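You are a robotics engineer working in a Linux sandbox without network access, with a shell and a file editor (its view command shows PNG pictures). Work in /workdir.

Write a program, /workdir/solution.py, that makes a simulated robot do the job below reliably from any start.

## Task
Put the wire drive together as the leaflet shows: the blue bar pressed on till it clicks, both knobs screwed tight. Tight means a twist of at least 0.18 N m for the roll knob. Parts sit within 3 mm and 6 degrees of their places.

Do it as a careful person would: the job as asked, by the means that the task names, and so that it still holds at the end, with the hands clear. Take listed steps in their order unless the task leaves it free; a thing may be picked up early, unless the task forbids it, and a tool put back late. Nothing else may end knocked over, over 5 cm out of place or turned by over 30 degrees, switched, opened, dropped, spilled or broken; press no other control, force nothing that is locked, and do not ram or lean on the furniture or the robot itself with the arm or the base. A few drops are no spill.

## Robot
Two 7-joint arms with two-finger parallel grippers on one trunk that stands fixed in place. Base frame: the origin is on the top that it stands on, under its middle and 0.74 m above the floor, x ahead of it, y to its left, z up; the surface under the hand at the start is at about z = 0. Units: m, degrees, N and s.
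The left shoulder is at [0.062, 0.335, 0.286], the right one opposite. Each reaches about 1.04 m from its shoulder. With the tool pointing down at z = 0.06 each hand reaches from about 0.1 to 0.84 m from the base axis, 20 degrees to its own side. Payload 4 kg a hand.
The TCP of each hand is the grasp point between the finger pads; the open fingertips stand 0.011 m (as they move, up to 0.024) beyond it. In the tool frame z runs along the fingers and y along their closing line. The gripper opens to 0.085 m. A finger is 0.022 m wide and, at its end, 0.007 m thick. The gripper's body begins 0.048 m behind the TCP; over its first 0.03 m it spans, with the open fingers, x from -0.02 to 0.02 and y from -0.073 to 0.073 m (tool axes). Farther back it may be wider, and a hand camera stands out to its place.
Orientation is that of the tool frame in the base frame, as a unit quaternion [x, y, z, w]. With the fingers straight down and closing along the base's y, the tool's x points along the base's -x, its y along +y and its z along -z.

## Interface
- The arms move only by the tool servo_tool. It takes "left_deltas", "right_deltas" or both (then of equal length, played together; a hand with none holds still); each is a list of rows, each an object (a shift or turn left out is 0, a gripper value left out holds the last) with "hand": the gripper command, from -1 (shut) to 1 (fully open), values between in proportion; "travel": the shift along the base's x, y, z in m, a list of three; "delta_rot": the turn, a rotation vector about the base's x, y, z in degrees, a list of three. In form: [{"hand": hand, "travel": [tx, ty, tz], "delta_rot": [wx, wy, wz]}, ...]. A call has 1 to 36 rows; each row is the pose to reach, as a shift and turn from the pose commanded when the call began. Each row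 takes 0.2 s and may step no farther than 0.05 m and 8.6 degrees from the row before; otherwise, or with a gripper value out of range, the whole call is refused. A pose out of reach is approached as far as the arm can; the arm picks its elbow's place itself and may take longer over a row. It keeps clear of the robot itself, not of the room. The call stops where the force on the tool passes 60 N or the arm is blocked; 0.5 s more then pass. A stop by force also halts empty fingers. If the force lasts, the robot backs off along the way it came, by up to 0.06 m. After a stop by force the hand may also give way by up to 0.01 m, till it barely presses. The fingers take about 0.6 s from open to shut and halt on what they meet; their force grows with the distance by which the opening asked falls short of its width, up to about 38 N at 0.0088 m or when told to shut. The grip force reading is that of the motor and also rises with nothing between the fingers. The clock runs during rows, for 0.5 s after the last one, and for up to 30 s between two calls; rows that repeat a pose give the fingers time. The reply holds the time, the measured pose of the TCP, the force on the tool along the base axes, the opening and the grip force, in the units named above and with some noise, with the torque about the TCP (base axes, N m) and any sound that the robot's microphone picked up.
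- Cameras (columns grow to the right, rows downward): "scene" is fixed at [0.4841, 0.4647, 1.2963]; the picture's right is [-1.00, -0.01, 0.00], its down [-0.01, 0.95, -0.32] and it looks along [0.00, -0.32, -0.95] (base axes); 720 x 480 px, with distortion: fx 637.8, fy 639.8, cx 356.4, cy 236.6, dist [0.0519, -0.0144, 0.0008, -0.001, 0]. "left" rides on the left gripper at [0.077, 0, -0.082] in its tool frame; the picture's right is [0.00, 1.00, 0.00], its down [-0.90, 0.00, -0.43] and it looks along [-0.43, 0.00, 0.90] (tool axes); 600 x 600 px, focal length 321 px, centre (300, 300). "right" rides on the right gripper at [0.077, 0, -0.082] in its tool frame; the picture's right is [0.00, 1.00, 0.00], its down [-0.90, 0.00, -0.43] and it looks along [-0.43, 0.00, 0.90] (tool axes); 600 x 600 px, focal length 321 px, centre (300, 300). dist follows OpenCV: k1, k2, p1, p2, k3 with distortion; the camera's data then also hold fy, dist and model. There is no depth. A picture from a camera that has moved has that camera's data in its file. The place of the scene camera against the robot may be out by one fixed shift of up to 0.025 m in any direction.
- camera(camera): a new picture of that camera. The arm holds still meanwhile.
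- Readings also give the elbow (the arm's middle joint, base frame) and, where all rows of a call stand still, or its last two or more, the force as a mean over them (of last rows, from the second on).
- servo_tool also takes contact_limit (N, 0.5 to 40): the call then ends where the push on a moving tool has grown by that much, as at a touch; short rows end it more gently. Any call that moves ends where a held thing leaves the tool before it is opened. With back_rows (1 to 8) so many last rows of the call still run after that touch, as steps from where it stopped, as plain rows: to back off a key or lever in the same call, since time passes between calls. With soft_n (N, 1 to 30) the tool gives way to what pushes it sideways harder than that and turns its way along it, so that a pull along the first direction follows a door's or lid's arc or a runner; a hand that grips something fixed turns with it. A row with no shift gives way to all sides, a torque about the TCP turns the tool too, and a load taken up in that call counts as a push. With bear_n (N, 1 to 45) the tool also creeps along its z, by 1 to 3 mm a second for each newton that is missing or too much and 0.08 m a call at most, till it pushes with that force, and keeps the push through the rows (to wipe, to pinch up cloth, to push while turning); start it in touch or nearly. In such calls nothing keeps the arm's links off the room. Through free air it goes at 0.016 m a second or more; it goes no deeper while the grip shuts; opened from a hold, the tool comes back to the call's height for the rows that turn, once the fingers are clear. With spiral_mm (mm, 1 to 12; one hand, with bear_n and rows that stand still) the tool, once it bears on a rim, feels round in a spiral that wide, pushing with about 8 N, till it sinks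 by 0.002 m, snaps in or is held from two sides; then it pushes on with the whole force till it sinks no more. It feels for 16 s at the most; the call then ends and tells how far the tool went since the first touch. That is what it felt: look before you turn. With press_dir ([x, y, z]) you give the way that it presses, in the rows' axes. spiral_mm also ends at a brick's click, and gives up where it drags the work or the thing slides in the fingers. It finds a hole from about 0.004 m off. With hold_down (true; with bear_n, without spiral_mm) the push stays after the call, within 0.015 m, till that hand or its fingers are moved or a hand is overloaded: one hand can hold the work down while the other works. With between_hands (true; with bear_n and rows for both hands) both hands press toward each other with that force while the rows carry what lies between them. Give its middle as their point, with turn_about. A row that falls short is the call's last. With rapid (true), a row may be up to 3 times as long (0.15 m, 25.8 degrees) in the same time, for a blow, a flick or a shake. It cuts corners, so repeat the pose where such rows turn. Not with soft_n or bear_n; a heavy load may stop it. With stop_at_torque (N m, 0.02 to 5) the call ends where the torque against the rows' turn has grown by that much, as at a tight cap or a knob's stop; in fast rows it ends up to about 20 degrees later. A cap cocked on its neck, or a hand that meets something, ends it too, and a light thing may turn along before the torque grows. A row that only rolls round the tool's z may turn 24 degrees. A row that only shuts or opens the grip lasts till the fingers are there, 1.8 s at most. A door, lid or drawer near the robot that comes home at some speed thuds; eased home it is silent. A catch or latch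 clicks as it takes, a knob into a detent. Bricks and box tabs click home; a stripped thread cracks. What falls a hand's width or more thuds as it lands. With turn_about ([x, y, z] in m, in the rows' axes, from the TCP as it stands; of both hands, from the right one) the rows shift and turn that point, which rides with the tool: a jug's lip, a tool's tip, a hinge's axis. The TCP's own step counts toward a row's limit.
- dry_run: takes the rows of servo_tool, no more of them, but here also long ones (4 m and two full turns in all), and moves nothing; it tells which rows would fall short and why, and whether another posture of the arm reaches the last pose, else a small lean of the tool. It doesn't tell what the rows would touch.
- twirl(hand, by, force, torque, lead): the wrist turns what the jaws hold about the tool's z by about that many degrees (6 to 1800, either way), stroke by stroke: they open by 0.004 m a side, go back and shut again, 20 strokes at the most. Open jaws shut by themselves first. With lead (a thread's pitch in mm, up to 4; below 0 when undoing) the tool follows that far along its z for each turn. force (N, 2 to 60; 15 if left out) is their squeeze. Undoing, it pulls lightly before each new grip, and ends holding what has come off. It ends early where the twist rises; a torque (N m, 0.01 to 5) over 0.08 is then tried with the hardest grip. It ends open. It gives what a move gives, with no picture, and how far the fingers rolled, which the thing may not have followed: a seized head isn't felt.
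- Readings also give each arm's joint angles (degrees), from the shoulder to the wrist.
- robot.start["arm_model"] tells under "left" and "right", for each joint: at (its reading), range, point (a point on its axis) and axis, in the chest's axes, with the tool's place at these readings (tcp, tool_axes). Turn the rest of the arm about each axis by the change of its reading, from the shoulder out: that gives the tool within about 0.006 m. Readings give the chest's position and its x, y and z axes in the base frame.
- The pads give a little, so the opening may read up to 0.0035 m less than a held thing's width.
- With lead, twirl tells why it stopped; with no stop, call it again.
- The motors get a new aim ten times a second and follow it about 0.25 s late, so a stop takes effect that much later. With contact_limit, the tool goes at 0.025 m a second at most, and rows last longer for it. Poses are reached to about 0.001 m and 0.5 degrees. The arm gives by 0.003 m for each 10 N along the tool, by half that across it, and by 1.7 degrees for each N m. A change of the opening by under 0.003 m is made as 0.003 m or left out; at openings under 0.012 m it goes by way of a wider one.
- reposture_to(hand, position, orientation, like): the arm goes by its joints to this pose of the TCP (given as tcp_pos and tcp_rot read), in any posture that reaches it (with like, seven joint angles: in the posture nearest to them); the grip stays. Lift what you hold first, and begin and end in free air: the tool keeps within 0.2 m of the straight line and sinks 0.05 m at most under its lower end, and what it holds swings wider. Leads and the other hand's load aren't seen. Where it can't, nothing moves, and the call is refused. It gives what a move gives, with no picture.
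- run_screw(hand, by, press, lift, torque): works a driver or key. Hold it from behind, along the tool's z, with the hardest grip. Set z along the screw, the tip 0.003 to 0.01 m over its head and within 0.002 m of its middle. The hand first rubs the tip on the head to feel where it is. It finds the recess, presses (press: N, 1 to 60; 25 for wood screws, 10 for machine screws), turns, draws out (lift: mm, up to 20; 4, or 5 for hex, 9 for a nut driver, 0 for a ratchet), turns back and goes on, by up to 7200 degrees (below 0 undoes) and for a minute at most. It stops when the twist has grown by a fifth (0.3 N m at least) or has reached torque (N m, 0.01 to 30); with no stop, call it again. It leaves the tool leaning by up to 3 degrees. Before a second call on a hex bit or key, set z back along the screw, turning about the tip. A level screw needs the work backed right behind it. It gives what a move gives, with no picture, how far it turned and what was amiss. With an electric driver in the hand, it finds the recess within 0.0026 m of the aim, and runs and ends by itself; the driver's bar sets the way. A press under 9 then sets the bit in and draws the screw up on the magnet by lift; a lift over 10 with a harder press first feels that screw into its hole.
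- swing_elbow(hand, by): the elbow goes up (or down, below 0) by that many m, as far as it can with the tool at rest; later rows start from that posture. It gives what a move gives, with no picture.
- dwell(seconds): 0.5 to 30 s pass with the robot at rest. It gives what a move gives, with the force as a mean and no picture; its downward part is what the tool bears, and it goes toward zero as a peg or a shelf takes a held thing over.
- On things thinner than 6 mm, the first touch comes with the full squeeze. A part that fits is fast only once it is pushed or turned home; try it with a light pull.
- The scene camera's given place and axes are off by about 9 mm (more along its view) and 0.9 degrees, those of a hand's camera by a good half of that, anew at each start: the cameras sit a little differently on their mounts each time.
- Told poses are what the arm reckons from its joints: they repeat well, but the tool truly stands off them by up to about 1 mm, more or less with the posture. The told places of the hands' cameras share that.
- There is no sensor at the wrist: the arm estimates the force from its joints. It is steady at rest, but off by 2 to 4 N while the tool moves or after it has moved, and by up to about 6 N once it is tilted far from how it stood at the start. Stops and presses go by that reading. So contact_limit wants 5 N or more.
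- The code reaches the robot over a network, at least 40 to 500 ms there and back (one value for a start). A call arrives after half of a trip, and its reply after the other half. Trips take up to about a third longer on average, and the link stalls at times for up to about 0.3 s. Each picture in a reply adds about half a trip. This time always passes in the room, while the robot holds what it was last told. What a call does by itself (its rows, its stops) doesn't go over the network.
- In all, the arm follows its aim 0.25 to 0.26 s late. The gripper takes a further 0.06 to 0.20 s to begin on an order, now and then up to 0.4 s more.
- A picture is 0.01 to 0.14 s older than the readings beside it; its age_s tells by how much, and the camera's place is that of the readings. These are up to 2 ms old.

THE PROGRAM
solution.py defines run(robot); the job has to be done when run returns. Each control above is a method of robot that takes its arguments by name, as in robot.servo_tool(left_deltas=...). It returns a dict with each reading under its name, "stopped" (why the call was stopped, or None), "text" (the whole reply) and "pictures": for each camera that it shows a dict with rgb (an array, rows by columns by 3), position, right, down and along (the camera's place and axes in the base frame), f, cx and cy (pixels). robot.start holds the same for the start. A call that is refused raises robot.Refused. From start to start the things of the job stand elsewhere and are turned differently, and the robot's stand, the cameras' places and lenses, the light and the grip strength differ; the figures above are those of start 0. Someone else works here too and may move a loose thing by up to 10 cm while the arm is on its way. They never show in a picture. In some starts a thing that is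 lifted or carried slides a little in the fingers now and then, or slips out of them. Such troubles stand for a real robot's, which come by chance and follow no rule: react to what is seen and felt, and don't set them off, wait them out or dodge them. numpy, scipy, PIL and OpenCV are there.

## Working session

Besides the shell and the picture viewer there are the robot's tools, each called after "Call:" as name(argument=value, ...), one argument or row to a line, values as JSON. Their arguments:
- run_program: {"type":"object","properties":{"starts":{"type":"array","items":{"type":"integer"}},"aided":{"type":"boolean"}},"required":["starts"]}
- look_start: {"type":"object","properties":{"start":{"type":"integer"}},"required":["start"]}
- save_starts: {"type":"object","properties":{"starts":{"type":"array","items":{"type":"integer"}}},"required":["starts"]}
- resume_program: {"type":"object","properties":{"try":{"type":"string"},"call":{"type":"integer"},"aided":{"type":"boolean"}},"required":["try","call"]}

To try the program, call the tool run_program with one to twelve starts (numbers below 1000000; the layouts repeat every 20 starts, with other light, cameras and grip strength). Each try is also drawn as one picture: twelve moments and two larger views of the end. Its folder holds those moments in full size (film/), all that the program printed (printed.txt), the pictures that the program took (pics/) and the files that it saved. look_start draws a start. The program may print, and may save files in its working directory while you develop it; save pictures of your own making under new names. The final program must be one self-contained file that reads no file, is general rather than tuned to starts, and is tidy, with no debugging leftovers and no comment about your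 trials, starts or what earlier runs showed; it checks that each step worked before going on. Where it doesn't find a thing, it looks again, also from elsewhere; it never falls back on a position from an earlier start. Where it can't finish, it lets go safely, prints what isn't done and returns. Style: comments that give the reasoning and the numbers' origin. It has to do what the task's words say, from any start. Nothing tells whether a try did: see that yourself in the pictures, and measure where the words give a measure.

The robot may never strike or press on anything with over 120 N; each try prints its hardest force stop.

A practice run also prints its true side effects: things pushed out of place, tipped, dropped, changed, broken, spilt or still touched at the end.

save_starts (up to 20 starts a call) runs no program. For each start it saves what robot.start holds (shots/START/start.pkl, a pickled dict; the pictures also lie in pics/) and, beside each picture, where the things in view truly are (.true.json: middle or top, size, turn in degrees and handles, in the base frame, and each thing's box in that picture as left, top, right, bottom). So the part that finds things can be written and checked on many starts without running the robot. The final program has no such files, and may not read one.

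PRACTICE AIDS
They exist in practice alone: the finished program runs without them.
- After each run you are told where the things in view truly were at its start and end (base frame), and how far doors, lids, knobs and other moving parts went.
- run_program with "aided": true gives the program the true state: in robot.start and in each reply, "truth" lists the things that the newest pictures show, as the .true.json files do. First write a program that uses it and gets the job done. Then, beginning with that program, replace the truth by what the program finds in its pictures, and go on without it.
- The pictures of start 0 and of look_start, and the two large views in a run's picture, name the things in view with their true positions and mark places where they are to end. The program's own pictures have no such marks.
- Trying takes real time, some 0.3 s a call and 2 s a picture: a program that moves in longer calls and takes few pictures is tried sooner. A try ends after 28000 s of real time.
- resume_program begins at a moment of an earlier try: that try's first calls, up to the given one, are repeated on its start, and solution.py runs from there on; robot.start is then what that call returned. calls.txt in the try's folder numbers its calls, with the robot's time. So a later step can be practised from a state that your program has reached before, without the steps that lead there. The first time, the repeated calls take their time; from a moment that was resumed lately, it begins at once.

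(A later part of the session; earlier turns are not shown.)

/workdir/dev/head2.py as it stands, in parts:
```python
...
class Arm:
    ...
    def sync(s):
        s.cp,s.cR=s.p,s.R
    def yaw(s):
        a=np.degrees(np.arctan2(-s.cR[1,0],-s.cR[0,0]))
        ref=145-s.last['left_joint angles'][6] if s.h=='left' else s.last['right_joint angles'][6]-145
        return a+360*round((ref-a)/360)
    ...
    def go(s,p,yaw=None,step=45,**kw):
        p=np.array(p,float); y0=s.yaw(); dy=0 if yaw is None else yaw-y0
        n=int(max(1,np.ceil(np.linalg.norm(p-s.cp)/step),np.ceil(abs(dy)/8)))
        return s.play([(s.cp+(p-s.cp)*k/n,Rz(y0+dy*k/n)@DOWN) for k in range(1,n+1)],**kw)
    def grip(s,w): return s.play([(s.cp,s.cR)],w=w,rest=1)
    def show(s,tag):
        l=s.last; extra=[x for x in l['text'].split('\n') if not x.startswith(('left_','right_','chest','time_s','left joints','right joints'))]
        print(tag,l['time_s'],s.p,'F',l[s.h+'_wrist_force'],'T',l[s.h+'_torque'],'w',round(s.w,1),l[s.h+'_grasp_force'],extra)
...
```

```bash
cd /workdir; ls; ls dev runs; cat solution.py
```

```text
dev
pics
runs
shots
solution.py
start0
dev:
ba0.py
fit0.py
head0.py
head1.py
head2.py
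kin.py
mont.py

runs:
002_start4
003_start0
004_start0
005_start0
006_start0
007_start0
008_start0
009_start0
010_start0
import numpy as np
from scipy.spatial.transform import Rotation as Rot
class Kin:
    def __init__(s,start,h):
        m=start['arm_model'][h]
        C=np.array(start['chest axes']).T; c=np.array(start['chest position'])
        s.q0=np.radians(m['at']); s.lim=np.radians(m['range'])
        s.pt=np.array(m['point'])@C.T+c; s.ax=np.array(m['axis'])@C.T
        s.ax/=np.linalg.norm(s.ax,axis=1)[:,None]
        s.p=C@m['tcp']+c; s.R=C@np.array(m['tool_axes']).T
    def fk(s,q):
        R=np.eye(3); t=np.zeros(3); P=[];A=[]
        for i in range(7):
            P.append(R@s.pt[i]+t); A.append(R@s.ax[i])
            Ri=Rot.from_rotvec(s.ax[i]*(q[i]-s.q0[i])).as_matrix()
            t=t+R@(s.pt[i]-Ri@s.pt[i]); R=R@Ri
        return R@s.p+t,R@s.R,np.array(P),np.array(A)
    def ik(s,p,R,q,pref=None,it=80):
        q=np.array(q,float)
        for _ in range(it):
            p1,R1,P,A=s.fk(q)
            e=np.r_[p-p1,0.3*Rot.from_matrix(R@R1.T).as_rotvec()]
            J=np.vstack([np.cross(A,p1-P).T,0.3*A.T])
            Ji=J.T@np.linalg.inv(J@J.T+1e-5*np.eye(6))
            dq=Ji@e
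            if pref is not None:
                g=np.zeros(7); g[2]=pref-q[2]; dq+=0.3*(np.eye(7)-Ji@J)@g
            m=np.abs(dq).max()
            if m>0.3: dq*=0.3/m
            q=np.clip(q+dq,s.lim[:,0]+.03,s.lim[:,1]-.03)
            if m<1e-5: break
        return q,np.linalg.norm(e)
import pickle
np.set_printoptions(precision=1,suppress=True,linewidth=200)
DOWN=np.diag([-1.,1,-1])
def Rz(a): return Rot.from_euler('z',a,degrees=True).as_matrix()
def Ry(a): return Rot.from_euler('y',a,degrees=True).as_matrix()
LOG=[]
class Arm:
    def __init__(s,robot,h):
        s.r=robot; s.h=h; s.last=robot.start; s.sync()
    @property
    def p(s): return np.array(s.last[s.h+'_tcp_pos'])*1e3
    @property
    def R(s): return Rot.from_quat(s.last[s.h+'_tcp_rot']).as_matrix()
    @property
    def w(s): return s.last[s.h+'_grip_width']*1e3
    def sync(s):
        s.cp,s.cR=s.p,s.R
    def yaw(s):
        a=np.degrees(np.arctan2(-s.cR[1,0],-s.cR[0,0]))
        ref=145-s.last['left_joint angles'][6] if s.h=='left' else s.last['right_joint angles'][6]-145
        return a+360*round((ref-a)/360)
    def play(s,poses,w=None,rest=2,**kw):
        poses=list(poses)+[poses[-1]]*rest
        while poses:
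            part,poses=poses[:36],poses[36:]
            rows=[{'travel':list((p-s.cp)/1e3),'delta_rot':list(Rot.from_matrix(R@s.cR.T).as_rotvec(degrees=True))} for p,R in part]
            if w is not None:
                for r in rows: r['hand']=float(np.clip(w/42.5-1,-1,1))
            s.last=s.r.servo_tool(**{s.h+'_deltas':rows},**kw)
            if s.last['stopped'] or 'bear_n' in kw: s.sync(); break
            s.cp,s.cR=part[-1]
            if np.linalg.norm(s.p-s.cp)>3: print('short',s.p-s.cp); s.sync()
        return s.last
    def go(s,p,yaw=None,step=45,**kw):
        p=np.array(p,float); y0=s.yaw(); dy=0 if yaw is None else yaw-y0
        n=int(max(1,np.ceil(np.linalg.norm(p-s.cp)/step),np.ceil(abs(dy)/8)))
        return s.play([(s.cp+(p-s.cp)*k/n,Rz(y0+dy*k/n)@DOWN) for k in range(1,n+1)],**kw)
    def grip(s,w): return s.play([(s.cp,s.cR)],w=w,rest=1)
    def show(s,tag):
        l=s.last; extra=[x for x in l['text'].split('\n') if not x.startswith(('left_','right_','chest','time_s','left joints','right joints'))]
        print(tag,l['time_s'],s.p,'F',l[s.h+'_wrist_force'],'T',l[s.h+'_torque'],'w',round(s.w,1),l[s.h+'_grasp_force'],extra)
    def pic(s,tag=''):
        c=s.r.camera(camera=s.h)['pictures'][s.h]; c['state']={k:v for k,v in s.last.items() if k!='pictures'}; c['tag']=tag; LOG.append(c); pickle.dump(LOG,open('log.pkl','wb')); return c
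BASE=np.array([529.3,0.5,0])+Rz(0.18)@[0,-1.8,0]; BY=0.18
def at(x,y,z): return BASE+Rz(BY)@[x,y,z]
def pick(a,xy,yaw,tipz,w,off=0):
    p=np.r_[xy,0]+Rz(yaw)@[off,0,0]
    a.go([*a.cp[:2],150]); a.go(p+[0,0,150],yaw,w=w+16); a.go(p+[0,0,tipz+23.5+20]); a.go(p+[0,0,tipz+23.5],step=4); a.show('down'); a.pic('open')
    a.grip(0); a.show('shut'); a.pic('shut'); a.go(p+[0,0,150]); a.show('lifted')
def put(a,x,y,yaw,tipz,z0,z1,w,off=0,err=(0,0)):
    p=at(x+err[0],y+err[1],0)+Rz(yaw)@[off,0,0]; dz=np.array([0,0,1.])
    a.go(p+dz*150,yaw); a.go(p+dz*(z0+tipz+23.5+10)); a.go(p+dz*(z0+tipz+23.5+2),step=2); a.show('hover'); print('  err',a.p-a.cp); a.pic('hover')
    a.go(p+dz*(z1+tipz+23.5),step=2,contact_limit=8); a.show('in'); print('  bottom z',a.p[2]-23.5-tipz); a.pic('in')
    a.grip(w+4); a.show('open'); a.go(p+dz*150,step=15); a.pic('after')
def run(robot):
    a=Arm(robot,'left'); a.last=robot.dwell(seconds=0.5); a.sync(); a.show('start'); print(a.last['left_joint angles'],a.yaw())
    y=a.yaw()+150
    a.go(a.cp-[0,0,3],y); a.show('back'); a.grip(0); a.show('shut')
    for k in range(1,31):
        a.go(a.cp,y-3*k); print(3*k,round(float(np.degrees(np.arctan2(-a.R[1,0],-a.R[0,0]))),1),a.last['left_torque'],a.last['left_wrist_force'],[x for x in a.last['text'].split('\n') if 'heard' in x or 'stop' in x])
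    a.grip(40); a.show('open')
    a.go(a.cp+[0,0,30])
```

```bash
cd /workdir; cat dev/kin.py; cat dev/fit0.py; cat dev/mont.py
```

```text
import numpy as np
from scipy.spatial.transform import Rotation as Rot
class Kin:
    def __init__(s,start,h):
        m=start['arm_model'][h]
        C=np.array(start['chest axes']).T; c=np.array(start['chest position'])
        s.q0=np.radians(m['at']); s.lim=np.radians(m['range'])
        s.pt=np.array(m['point'])@C.T+c; s.ax=np.array(m['axis'])@C.T
        s.ax/=np.linalg.norm(s.ax,axis=1)[:,None]
        s.p=C@m['tcp']+c; s.R=C@np.array(m['tool_axes']).T
    def fk(s,q):
        R=np.eye(3); t=np.zeros(3); P=[];A=[]
        for i in range(7):
            P.append(R@s.pt[i]+t); A.append(R@s.ax[i])
            Ri=Rot.from_rotvec(s.ax[i]*(q[i]-s.q0[i])).as_matrix()
            t=t+R@(s.pt[i]-Ri@s.pt[i]); R=R@Ri
        return R@s.p+t,R@s.R,np.array(P),np.array(A)
    def ik(s,p,R,q,pref=None,it=80):
        q=np.array(q,float)
        for _ in range(it):
            p1,R1,P,A=s.fk(q)
            e=np.r_[p-p1,0.3*Rot.from_matrix(R@R1.T).as_rotvec()]
            J=np.vstack([np.cross(A,p1-P).T,0.3*A.T])
            Ji=J.T@np.linalg.inv(J@J.T+1e-5*np.eye(6))
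            dq=Ji@e
            if pref is not None:
                g=np.zeros(7); g[2]=pref-q[2]; dq+=0.3*(np.eye(7)-Ji@J)@g
            m=np.abs(dq).max()
            if m>0.3: dq*=0.3/m
            q=np.clip(q+dq,s.lim[:,0]+.03,s.lim[:,1]-.03)
            if m<1e-5: break
        return q,np.linalg.norm(e)
import pickle,numpy as np,cv2,sys
from scipy.spatial.transform import Rotation as Rot
from scipy.optimize import least_squares
sys.path.insert(0,'dev')
from mont import mont
np.set_printoptions(precision=3,suppress=True,linewidth=150)
def Rz(a): return Rot.from_euler('z',a,degrees=True).as_matrix()
def campose(c,he):
    R=np.array([c['right'],c['down'],c['along']]).T; U,_,Vt=np.linalg.svd(R); R=U@Vt
    return R@Rot.from_rotvec(he[3:6],degrees=True).as_matrix(),c['position']*1e3+R@he[:3]
def proj(R,t,P):
    q=(P-t)@R; return q[:,:2]/q[:,2:]*320.8+299.5
def circ(x,y,z,r,n=48,a0=0,a1=360):
    a=np.radians(np.linspace(a0,a1,n,endpoint=False)); 
    return np.c_[x+r*np.cos(a),y+r*np.sin(a),np.full(n,z)]
def rect(x0,x1,y0,y1,z):
    return np.array([[x0,y0,z],[x1,y0,z],[x1,y1,z],[x0,y1,z]],float)
def box(x0,x1,y0,y1,z0,z1):
    a,b=rect(x0,x1,y0,y1,z0),rect(x0,x1,y0,y1,z1)
    return [a,b]+[np.array([a[i],b[i]]) for i in range(4)]
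def draw(c,he,pose,curves,crop,sc=4,col=(0,255,0)):
    R,t=campose(c,he)
    im=cv2.resize(np.ascontiguousarray(c['rgb'][:,:,::-1]),None,fx=sc,fy=sc,interpolation=cv2.INTER_CUBIC)
    im=(255*(im/255.)**0.7).astype(np.uint8)
    for P in curves:
        uv=(proj(R,t,P@Rz(pose[3]).T+pose[:3])+.5)*sc-.5
        cv2.polylines(im,[(uv*16).astype(np.int32)],True,col,1,cv2.LINE_AA,4)
    y0,y1,x0,x1=crop
    return im[::-1,::-1][y0*sc:y1*sc,x0*sc:x1*sc]
from scipy.ndimage import map_coordinates, gaussian_filter1d
def chans(c):
    if 'ch' not in c: c['ch']=c['rgb'].astype(np.float32)
    return c['ch']
def find_edges(c,uv,n,reach,sign=0,w=None):
    im=chans(c); s=np.arange(-reach-2,reach+2.01,0.25); t=np.c_[-n[:,1],n[:,0]]
    prof=0
    for k in(-1,0,1):
        q=(uv+k*t)[:,None]+s[None,:,None]*n[:,None]
        prof=prof+cv2.remap(im,q[...,0].astype(np.float32),q[...,1].astype(np.float32),cv2.INTER_CUBIC,borderMode=cv2.BORDER_REPLICATE)/3
    g=gaussian_filter1d(prof,2.5,axis=1,order=1)*4
    if w is not None: m=g@np.array(w,float)
    else: m=g.mean(2)
    m=np.abs(m) if sign==0 else m*sign
    m=m[:,7:-7]; s=s[7:-7]
    i=np.clip(m[:,1:-1].argmax(1)+1,1,len(s)-2); j=np.arange(len(uv))
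    a,b,d=m[j,i-1],m[j,i],m[j,i+1]
    ok=(b>=a)&(b>=d)
    off=s[i]+0.25*0.5*(a-d)/np.minimum(a-2*b+d,-1e-6)
    return off,np.where(ok,b,0)
def inhull(uv,H,m=2):
    h=cv2.convexHull(H.astype(np.float32))
    return np.array([cv2.pointPolygonTest(h,(float(u),float(v)),True)>-m for u,v in uv])
def fit(views,x0,free,model,reaches=(4,2,1.5),minstr=3,verbose=True,per_view=False):
    """model(x,eye_model,assoc)->list of (P,T,sign,w,keep)"""
    x=dict(x0)
    def pack(x): return np.array([x[k] for k in free])
    def unpack(v): y=dict(x); y.update(zip(free,v)); return y
    def cam(c,x):
        R,t=campose(c,np.array([x['h%d'%i] for i in range(6)]))
        M=Rz(x['yaw']); p=np.array([x['x'],x['y'],x['z']])
        k=id(c)
        if ('dx%d'%k) in x: p=p+[x['d%s%d'%(a,k)] for a in 'xyz']
        return M.T@R,M.T@(t-p)
    for reach in reaches:
        obs=[]
        for c in views:
            R,t=cam(c,x); cur=model(x,t); o=[]
            for P,T,sign,w,occ in cur:
                uv=proj(R,t,P); d=proj(R,t,P+0.01*T)-uv; d/=np.linalg.norm(d,axis=1)[:,None]; n=np.c_[-d[:,1],d[:,0]]
                off,st=find_edges(c,uv,n,reach,sign,w)
                ok=(st>minstr)&(uv.min(1)>5)&(uv.max(1)<594)
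                for H in occ: ok&=~inhull(uv,proj(R,t,H))
                o.append((ok,uv+off[:,None]*n,n))
            obs.append((c,t.copy(),o))
        def res(v,split=False):
            y=unpack(v); r=[]
            for c,eye,o in obs:
                R,t=cam(c,y); rr=[]
                for (P,T,*_),(ok,uv,n) in zip(model(y,eye),o):
                    rr.append(((proj(R,t,P)-uv)*n).sum(1)[ok])
                r.append(np.concatenate(rr))
            return r if split else np.concatenate(r)
        s=least_squares(res,pack(x),loss='cauchy',f_scale=0.4); x=unpack(s.x)
    if verbose:
        print({k:round(float(x[k]),3) for k in free if not k.startswith('d') or len(k)<8}); print('n',len(s.fun),'med',np.median(np.abs(s.fun)),[round(float(np.median(np.abs(r))),2) for r in res(s.x,True)])
    return x
def cyl_sil(x,y,z0,z1,r,eye,n=48):
    a=np.linspace(0,2*np.pi,n,endpoint=False); N=np.c_[np.cos(a),np.sin(a),0*a]
    near=(N[:,:2]@(eye[:2]-[x,y]))>r
    P=N*r+[x,y,0]; P[:,2]=np.where(near,z0,z1)
    return P,np.c_[-N[:,1],N[:,0],0*a]
def circle(x,y,z,r,n=48):
    a=np.linspace(0,2*np.pi,n,endpoint=False); N=np.c_[np.cos(a),np.sin(a),0*a]
    return N*r+[x,y,z],np.c_[-N[:,1],N[:,0],0*a]
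def seg(p,q,n=10,m=0.12):
    p,q=np.array(p,float),np.array(q,float); s=np.linspace(m,1-m,n)[:,None]
    return p+(q-p)*s,np.tile((q-p)/np.linalg.norm(q-p),(n,1))
def rectc(x0,x1,y0,y1,z,n=10):
    r=rect(x0,x1,y0,y1,z); s=[seg(r[i],r[(i+1)%4],n) for i in range(4)]
    return np.vstack([a for a,b in s]),np.vstack([b for a,b in s])
import sys,cv2,numpy as np
def mont(files,out,cols=2,rot=False,scale=1):
    a=[cv2.imread(f) if isinstance(f,str) else f for f in files]
    if rot: a=[x[::-1,::-1] for x in a]
    if scale!=1: a=[cv2.resize(x,None,fx=scale,fy=scale,interpolation=cv2.INTER_CUBIC if scale>1 else cv2.INTER_AREA) for x in a]
    while len(a)%cols: a.append(np.zeros_like(a[0]))
    cv2.imwrite(out,np.vstack([np.hstack(a[i:i+cols]) for i in range(0,len(a),cols)]))
if __name__=='__main__':
    mont(sys.argv[4:],'pics/t.png',int(sys.argv[1]),sys.argv[2]=='r',float(sys.argv[3]))
```

Call:
resume_program(
  try="runs/010_start0",
  call=138,
)

```text
start 0: the program ran to its end; ended at 429 s after 35 calls; force stops 0; side effects: none; picture: runs/011_start0/film.png
truly, at the start (base frame, m): drive roll middle [0.586, -0.111, 0.006], turned 59.0 degrees; pressure roll middle [0.393, 0.044, 0.006], turned -6.0 degrees; drive roll middle [0.267, 0.137, 0.006], turned 83.0 degrees; pressure roll middle [0.36, 0.1, 0.006], turned -108.0 degrees; wire guide middle [0.643, -0.129, 0.013], turned -128.0 degrees; roll knob middle [0.705, -0.105, 0.016], turned -89.0 degrees; roll knob middle [0.291, 0.031, 0.016], turned -168.0 degrees; keeper bar middle [0.38, -0.04, 0.008], turned 81.0 degrees; leaflet middle [0.592, -0.31, 0.133], turned 173.0 degrees
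truly, at the end (base frame, m): drive roll middle [0.496, 0.019, 0.067], turned 90.0 degrees; pressure roll middle [0.397, 0.038, 0.006], turned -16.0 degrees; drive roll middle [0.564, 0.019, 0.067], turned 88.0 degrees; pressure roll middle [0.564, -0.015, 0.067], turned -107.0 degrees; wire guide middle [0.643, -0.129, 0.013], turned -128.0 degrees; roll knob middle [0.705, -0.105, 0.016], turned -89.0 degrees; roll knob middle [0.564, 0.019, 0.088], turned 165.0 degrees; keeper bar middle [0.53, -0.016, 0.082], turned 0.0 degrees; leaflet middle [0.592, -0.31, 0.133], turned 173.0 degrees
start 380.0 [563.3  18.3 119.4] F [-0.3, -0.1, 0.9] T [0.1, 0.04, -0.07] w 39.1 0.2 []
[12.7, 53.0, -39.0, 69.6, 31.8, 66.6, 128.4] -0.22545911031954805
back 384.9 [563.2  18.3 117. ] F [-0.4, 0.3, -0.8] T [0.06, 0.07, 0.0] w 39.1 0.1 []
shut 386.4 [563.3  18.4 117. ] F [-0.6, 0.4, -0.9] T [0.1, 0.04, -0.04] w 26.8 37.5 []
3 146.9 [0.0, -0.07, 0.21] [-0.7, 1.0, -0.9] []
6 144.1 [0.0, 0.19, 0.1] [0.3, 1.1, -0.9] []
9 141.1 [0.34, 0.04, 0.06] [0.2, -0.3, -0.8] []
12 138.2 [0.19, 0.12, 0.25] [0.5, -0.1, -0.8] []
15 135.3 [0.12, 0.24, 0.2] [-0.1, -0.4, -0.5] []
18 132.4 [0.31, 0.15, 0.2] [0.5, -0.9, 0.0] []
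21 129.3 [0.01, 0.22, 0.36] [-0.3, -0.9, 0.0] []
24 126.5 [0.22, -0.05, 0.18] [-0.8, -1.8, -0.6] []
27 123.3 [0.24, 0.03, 0.12] [-0.6, -0.9, -0.1] []
30 120.1 [0.18, -0.06, 0.2] [-0.4, -0.9, -0.7] []
33 117.3 [0.18, 0.21, 0.2] [-0.5, -0.6, 0.2] []
36 114.1 [-0.08, 0.0, 0.36] [0.6, -0.6, -0.8] []
39 111.5 [0.26, -0.13, 0.21] [-1.4, -0.4, 0.3] []
42 108.6 [0.27, 0.34, 0.42] [-0.4, -1.5, 0.1] []
45 105.6 [0.2, 0.21, 0.47] [-0.2, -1.2, -0.8] []
48 102.5 [0.16, 0.0, 0.47] [-0.4, -1.5, -1.3] []
51 99.2 [0.14, -0.15, 0.32] [-0.5, -0.7, -1.0] []
54 96.3 [-0.04, 0.28, 0.33] [0.5, 0.0, -0.2] []
57 93.2 [0.16, 0.53, 0.13] [0.4, -0.1, 0.1] []
60 90.3 [0.08, -0.07, 0.26] [-0.3, -0.7, 0.3] []
63 87.2 [0.07, -0.33, 0.18] [-1.5, 0.1, 1.0] []
66 84.6 [0.15, 0.12, 0.34] [0.1, -0.7, 0.1] []
69 81.2 [0.09, 0.07, 0.47] [-1.0, 0.2, 1.4] []
72 78.4 [0.27, 0.25, 0.39] [-0.6, -0.3, 0.1] []
75 75.3 [0.13, 0.16, 0.42] [-0.3, -0.5, 0.7] []
78 72.2 [0.02, -0.09, 0.32] [-0.9, -0.3, 1.3] []
81 69.1 [0.14, 0.3, 0.16] [-0.6, 0.8, 2.1] []
84 66.2 [-0.2, -0.37, 0.29] [-2.5, 1.6, 1.7] []
87 63.3 [-0.18, -0.18, 0.21] [-1.6, 0.9, 1.1] []
90 60.3 [-0.05, -0.13, 0.34] [-1.7, 0.5, 1.4] []
open 427.8 [564.   18.2 116.5] F [-0.5, 0.3, 0.9] T [0.07, 0.12, 0.03] w 40.4 0.1 []
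```

View /workdir/start0/pics/000_scene.png

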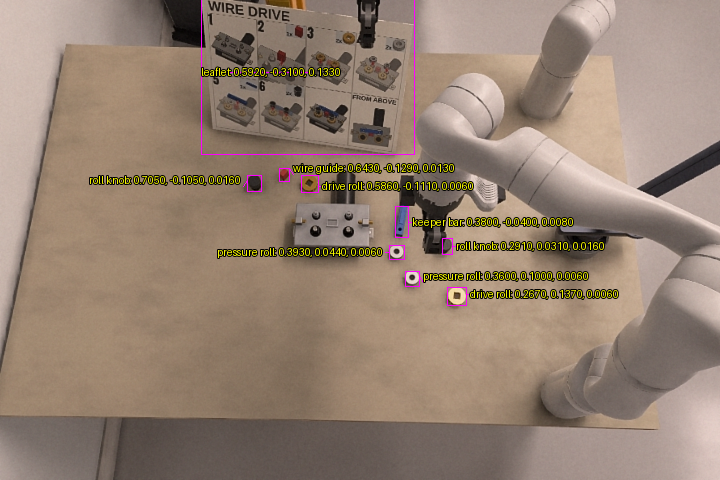

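```bash
cd /workdir; cat runs/010_start0/printed.txt | cut -c1-330 | tail -30; ls runs/010_start0 runs/011_start0; tail -25 runs/010_start0/calls.txt | cut -c1-200
```

```text
start 174.9 [529.5 -17.1 132.9] F [-0.6, -0.7, 0.3] T [0.21, 0.06, 0.04] w 0.0 30.6 []
down 184.6 [290.   30.3  43.6] F [-0.4, 0.4, 1.0] T [0.14, -0.04, 0.05] w 43.7 0.0 []
shut 186.2 [290.   30.1  43.7] F [-0.3, 0.4, 0.9] T [0.14, -0.02, 0.05] w 26.4 37.2 []
lifted 188.2 [290.4  30.4 150.5] F [0.1, 1.0, -1.1] T [-0.13, 0.17, 0.08] w 26.4 37.2 []
hover 194.0 [563.1  18.3 127.4] F [-0.3, -0.1, 3.6] T [0.15, 0.15, 0.1] w 26.4 38.0 []
touch 195.7 [563.1  18.3 127.4] F [0.1, -0.6, 1.9] T [0.13, 0.13, 0.1] w 26.4 37.6 ["stopped in row 4 (left hand): the force on the tool changed by as much as was asked; the commanded pose now lies on the row's line, as far along as the tool got"]
83.90000000000002
twirl 218.8 [563.8  17.8 125.9] F [-0.1, 0.7, 0.3] T [0.09, 0.11, 0.04] w 39.1 0.0 ['fingers rolled: 360.0', 'strokes: 3']
82.4 [20.2, 49.8, -24.2, 67.7, 20.2, 66.4, 135.4] ['stopped', 'text', 'time_s', 'chest position', 'chest axes', 'fingers rolled', 'strokes', 'pictures']
twirl 250.7 [563.9  17.7 125.1] F [-0.1, 0.3, 0.7] T [0.05, 0.17, 0.1] w 39.1 0.0 ['fingers rolled: 360.0', 'strokes: 3']
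81.6 [15.9, 51.9, -34.3, 67.8, 28.9, 68.2, 130.0] ['stopped', 'text', 'time_s', 'chest position', 'chest axes', 'fingers rolled', 'strokes', 'pictures']
twirl 282.7 [563.6  18.  124.3] F [-0.4, 0.4, -0.3] T [0.01, -0.01, 0.1] w 39.1 0.0 ['fingers rolled: 360.0', 'strokes: 3']
80.8 [15.1, 52.1, -36.0, 68.6, 30.6, 67.8, 128.7] ['stopped', 'text', 'time_s', 'chest position', 'chest axes', 'fingers rolled', 'strokes', 'pictures']
twirl 315.0 [563.6  18.2 123.3] F [-1.2, -0.1, 0.7] T [0.19, -0.07, -0.09] w 39.1 0.0 ['fingers rolled: 360.0', 'strokes: 3']
79.80000000000001 [13.8, 52.2, -37.5, 69.5, 31.2, 66.8, 128.3] ['stopped', 'text', 'time_s', 'chest position', 'chest axes', 'fingers rolled', 'strokes', 'pictures']
twirl 347.0 [563.4  18.5 123.3] F [-0.8, -0.5, -0.2] T [0.11, 0.04, 0.05] w 39.1 0.1 ['fingers rolled: 360.0', 'strokes: 3']
79.80000000000001 [12.7, 52.2, -38.7, 70.3, 31.6, 66.0, 128.7] ['stopped', 'text', 'time_s', 'chest position', 'chest axes', 'fingers rolled', 'strokes', 'pictures']
twirl 380.1 [562.8  18.4 122.8] F [-0.4, 0.9, 0.0] T [-0.17, 0.13, 0.02] w 39.1 0.2 ['fingers rolled: 360.0', 'strokes: 3']
79.30000000000001 [12.6, 52.2, -39.1, 70.6, 32.2, 65.8, 128.3] ['stopped', 'text', 'time_s', 'chest position', 'chest axes', 'fingers rolled', 'strokes', 'pictures']
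twirl 392.3 [562.9  18.5 122.5] F [0.5, 1.2, 0.5] T [-0.24, 0.17, -0.01] w 39.1 0.0 ['fingers rolled: 11.0', 'strokes: 2', 'stopped: the twist at the wrist rose to the torque asked for']
79.0 [11.6, 53.0, -41.6, 70.5, 34.3, 66.6, 138.2] ['stopped', 'text', 'time_s', 'chest position', 'chest axes', 'fingers rolled', 'strokes', 'pictures']
twirl 413.5 [562.4  18.9 122.3] F [-0.5, 0.5, -0.3] T [0.09, 0.21, 0.02] w 39.1 0.1 ['fingers rolled: 1.0', 'strokes: 2', 'stopped: the twist at the wrist rose to the torque asked for']
78.80000000000001 [30.9, 45.9, -0.4, 72.0, -0.9, 60.1, -11.5] ['stopped', 'text', 'time_s', 'chest position', 'chest axes', 'fingers rolled', 'strokes', 'pictures']
runs/010_start0:
calls.txt
film
film.png
log.pkl
pics
printed.txt
solution.py

runs/011_start0:
calls.txt
film
film.png
printed.txt
solution.py
122 190.8 s servo_tool
123 192.1 s servo_tool
124 194.0 s servo_tool
125 194.2 s camera
126 195.7 s servo_tool
127 196.0 s camera
128 218.8 s twirl
129 219.0 s camera
130 250.7 s twirl
131 250.9 s camera
132 282.7 s twirl
133 282.9 s camera
134 315.0 s twirl
135 315.2 s camera
136 347.0 s twirl
137 347.2 s camera
138 380.1 s twirl
139 380.3 s camera
140 392.3 s twirl
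141 392.5 s camera
142 413.5 s twirl
143 413.7 s camera
144 414.9 s servo_tool
145 416.3 s servo_tool
146 416.5 s camera
```

```bash
cd /workdir; python3 dev/mont.py 4 n 0.65 $(for i in 0 1 2 3 4 5 6 7 8 9 10 11 12 13 14 15 16 17 18 19; do echo shots/$i/pics/000_scene.png; done)
```

```text
(no output)
```

View /workdir/pics/t.png

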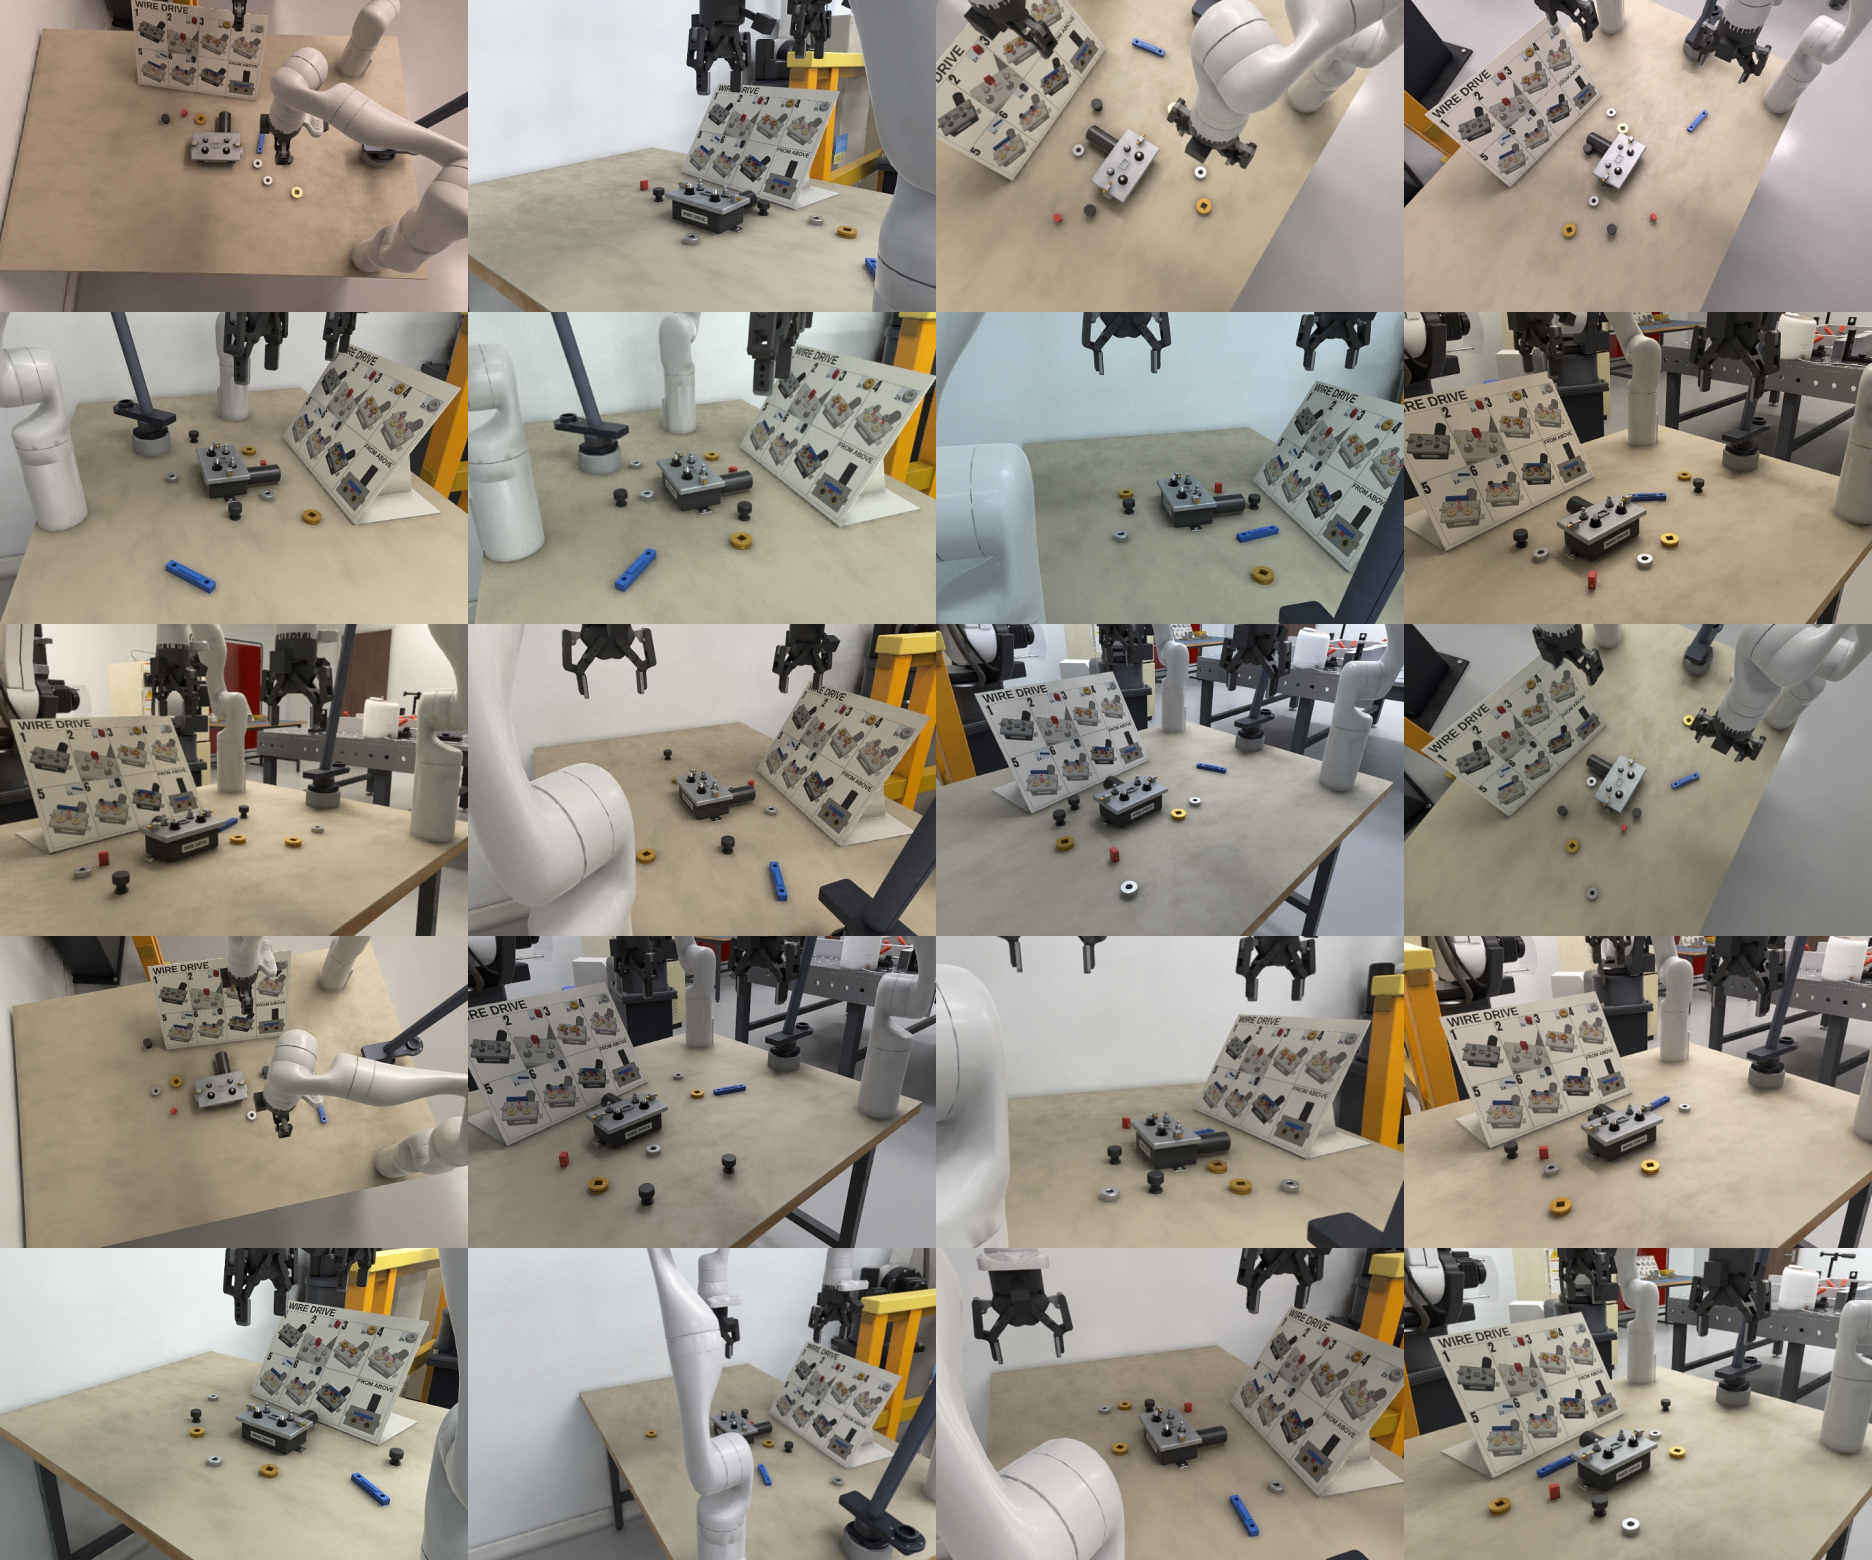

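```bash
cd /workdir; cp dev/head2.py solution.py; python3 - <<'E'
s=open('/workdir/solution.py').read()
s=s[:s.index('def run(')] if 'def run(' in s else s
s+='''
def run(robot):
    a=Arm(robot,'left'); a.last=robot.dwell(seconds=0.5); a.sync(); a.show('start')
    def knob():
        r=robot.camera(camera='left')
        return [t for t in r['truth'] if 'knob' in str(t) ]
    print(knob())
    y=a.yaw()+150
    a.go(a.cp-[0,0,3],y); a.show('back'); a.grip(0); a.show('shut'); print(knob())
    for k in [4,8,12,16,20,28,36,48,60,90]:
        a.go(a.cp,y-k); T=[robot.dwell(seconds=1)['left_torque'][2] for i in range(4)]
        print(k,T,round(np.mean(T),2),knob())
    a.grip(40); a.show('open'); T=[robot.dwell(seconds=1)['left_torque'][2] for i in range(6)]; print(T, robot.dwell(seconds=10)['text'])
    a.go(a.cp+[0,0,30])
'''
open('/workdir/solution.py','w').write(s)
E
```

```text
(no output)
```

Call:
resume_program(
  try="runs/010_start0",
  call=138,
  aided=true,
)

```text
start 0: the program ran to its end; ended at 497 s after 74 calls; force stops 0; side effects: none; picture: runs/012_start0/film.png
truly, at the start (base frame, m): drive roll middle [0.586, -0.111, 0.006], turned 59.0 degrees; pressure roll middle [0.393, 0.044, 0.006], turned -6.0 degrees; drive roll middle [0.267, 0.137, 0.006], turned 83.0 degrees; pressure roll middle [0.36, 0.1, 0.006], turned -108.0 degrees; wire guide middle [0.643, -0.129, 0.013], turned -128.0 degrees; roll knob middle [0.705, -0.105, 0.016], turned -89.0 degrees; roll knob middle [0.291, 0.031, 0.016], turned -168.0 degrees; keeper bar middle [0.38, -0.04, 0.008], turned 81.0 degrees; leaflet middle [0.592, -0.31, 0.133], turned 173.0 degrees
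truly, at the end (base frame, m): drive roll middle [0.496, 0.019, 0.067], turned 90.0 degrees; pressure roll middle [0.397, 0.038, 0.006], turned -16.0 degrees; drive roll middle [0.564, 0.019, 0.067], turned 89.0 degrees; pressure roll middle [0.564, -0.015, 0.067], turned -107.0 degrees; wire guide middle [0.643, -0.129, 0.013], turned -128.0 degrees; roll knob middle [0.705, -0.105, 0.016], turned -89.0 degrees; roll knob middle [0.564, 0.019, 0.088], turned 167.0 degrees; keeper bar middle [0.53, -0.016, 0.082], turned 0.0 degrees; leaflet middle [0.592, -0.31, 0.133], turned 173.0 degrees
28 [-0.06, 0.12, -0.1, 0.07] 0.01 [{'name': 'roll knob', 'centre': [0.705, -0.105, 0.016], 'size': [0.027, 0.027, 0.031], 'yaw': -89.0, 'tilt': 0, 'foot_top_z': [0.0, 0.031]}, {'name': 'roll knob', 'centre': [0.564, 0.019, 0.088], 'size': [0.027, 0.027, 0.031], 'yaw': 172.0, 'tilt': 0, 'foot_top_z': [0.073, 0.104]}]
36 [0.24, 0.2, 0.14, 0.04] 0.16 [{'name': 'roll knob', 'centre': [0.705, -0.105, 0.016], 'size': [0.027, 0.027, 0.031], 'yaw': -89.0, 'tilt': 0, 'foot_top_z': [0.0, 0.031]}, {'name': 'roll knob', 'centre': [0.564, 0.019, 0.088], 'size': [0.027, 0.027, 0.031], 'yaw': 171.0, 'tilt': 0, 'foot_top_z': [0.073, 0.104]}]
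48 [0.08, -0.16, -0.14, 0.17] -0.01 [{'name': 'roll knob', 'centre': [0.705, -0.105, 0.016], 'size': [0.027, 0.027, 0.031], 'yaw': -89.0, 'tilt': 0, 'foot_top_z': [0.0, 0.031]}, {'name': 'roll knob', 'centre': [0.564, 0.019, 0.088], 'size': [0.027, 0.027, 0.031], 'yaw': 168.0, 'tilt': 0, 'foot_top_z': [0.073, 0.104]}]
60 [0.12, 0.09, -0.04, 0.01] 0.04 [{'name': 'roll knob', 'centre': [0.705, -0.105, 0.016], 'size': [0.027, 0.027, 0.031], 'yaw': -89.0, 'tilt': 0, 'foot_top_z': [0.0, 0.031]}, {'name': 'roll knob', 'centre': [0.564, 0.019, 0.088], 'size': [0.027, 0.027, 0.031], 'yaw': 168.0, 'tilt': 0, 'foot_top_z': [0.073, 0.104]}]
90 [0.21, 0.19, 0.14, 0.16] 0.18 [{'name': 'roll knob', 'centre': [0.705, -0.105, 0.016], 'size': [0.027, 0.027, 0.031], 'yaw': -89.0, 'tilt': 0, 'foot_top_z': [0.0, 0.031]}, {'name': 'roll knob', 'centre': [0.564, 0.019, 0.088], 'size': [0.027, 0.027, 0.031], 'yaw': 167.0, 'tilt': 0, 'foot_top_z': [0.073, 0.104]}]
open 474.6 [563.9  18.4 116.9] F [0.2, 0.4, -0.8] T [0.02, 0.24, 0.0] w 40.4 0.1 []
[0.0, 0.01, 0.02, 0.01, 0.02, 0.02] time_s: 495.7
left_tcp_pos: [0.5639, 0.0184, 0.1168]
left_tcp_rot: [-0.501, 0.866, 0.001, 0.0]
left_wrist_force: [0.1, 0.4, -0.9]
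left_mean force: [0.17, 0.42, -0.91]
left_torque: [0.02, 0.24, 0.03]
left_grip_width: 0.0404
left_grasp_force: 0.1
left_joint angles: [20.0, 50.6, -24.6, 68.1, 20.8, 65.6, 74.8]
left_elbow: [0.3661, 0.2253, 0.555]
right_tcp_pos: [0.3, -0.45, 0.4207]
right_tcp_rot: [-0.001, 1.0, -0.001, -0.001]
right_wrist_force: [1.7, 0.6, 0.4]
right_mean force: [1.76, 0.45, 0.59]
right_torque: [-0.01, 0.34, -0.15]
right_grip_width: 0.0852
right_grasp_force: 0.0
right_joint angles: [-93.1, 36.6, -122.4, 90.1, 32.1, 108.6, 156.2]
right_elbow: [0.0309, -0.575, 0.627]
chest position: [0.0002, -0.0001, 0.2859]
chest axes: [[1.0, 0.0, 0.0], [0.0, 1.0, 0.0], [0.0, 0.0, 1.0]]
```

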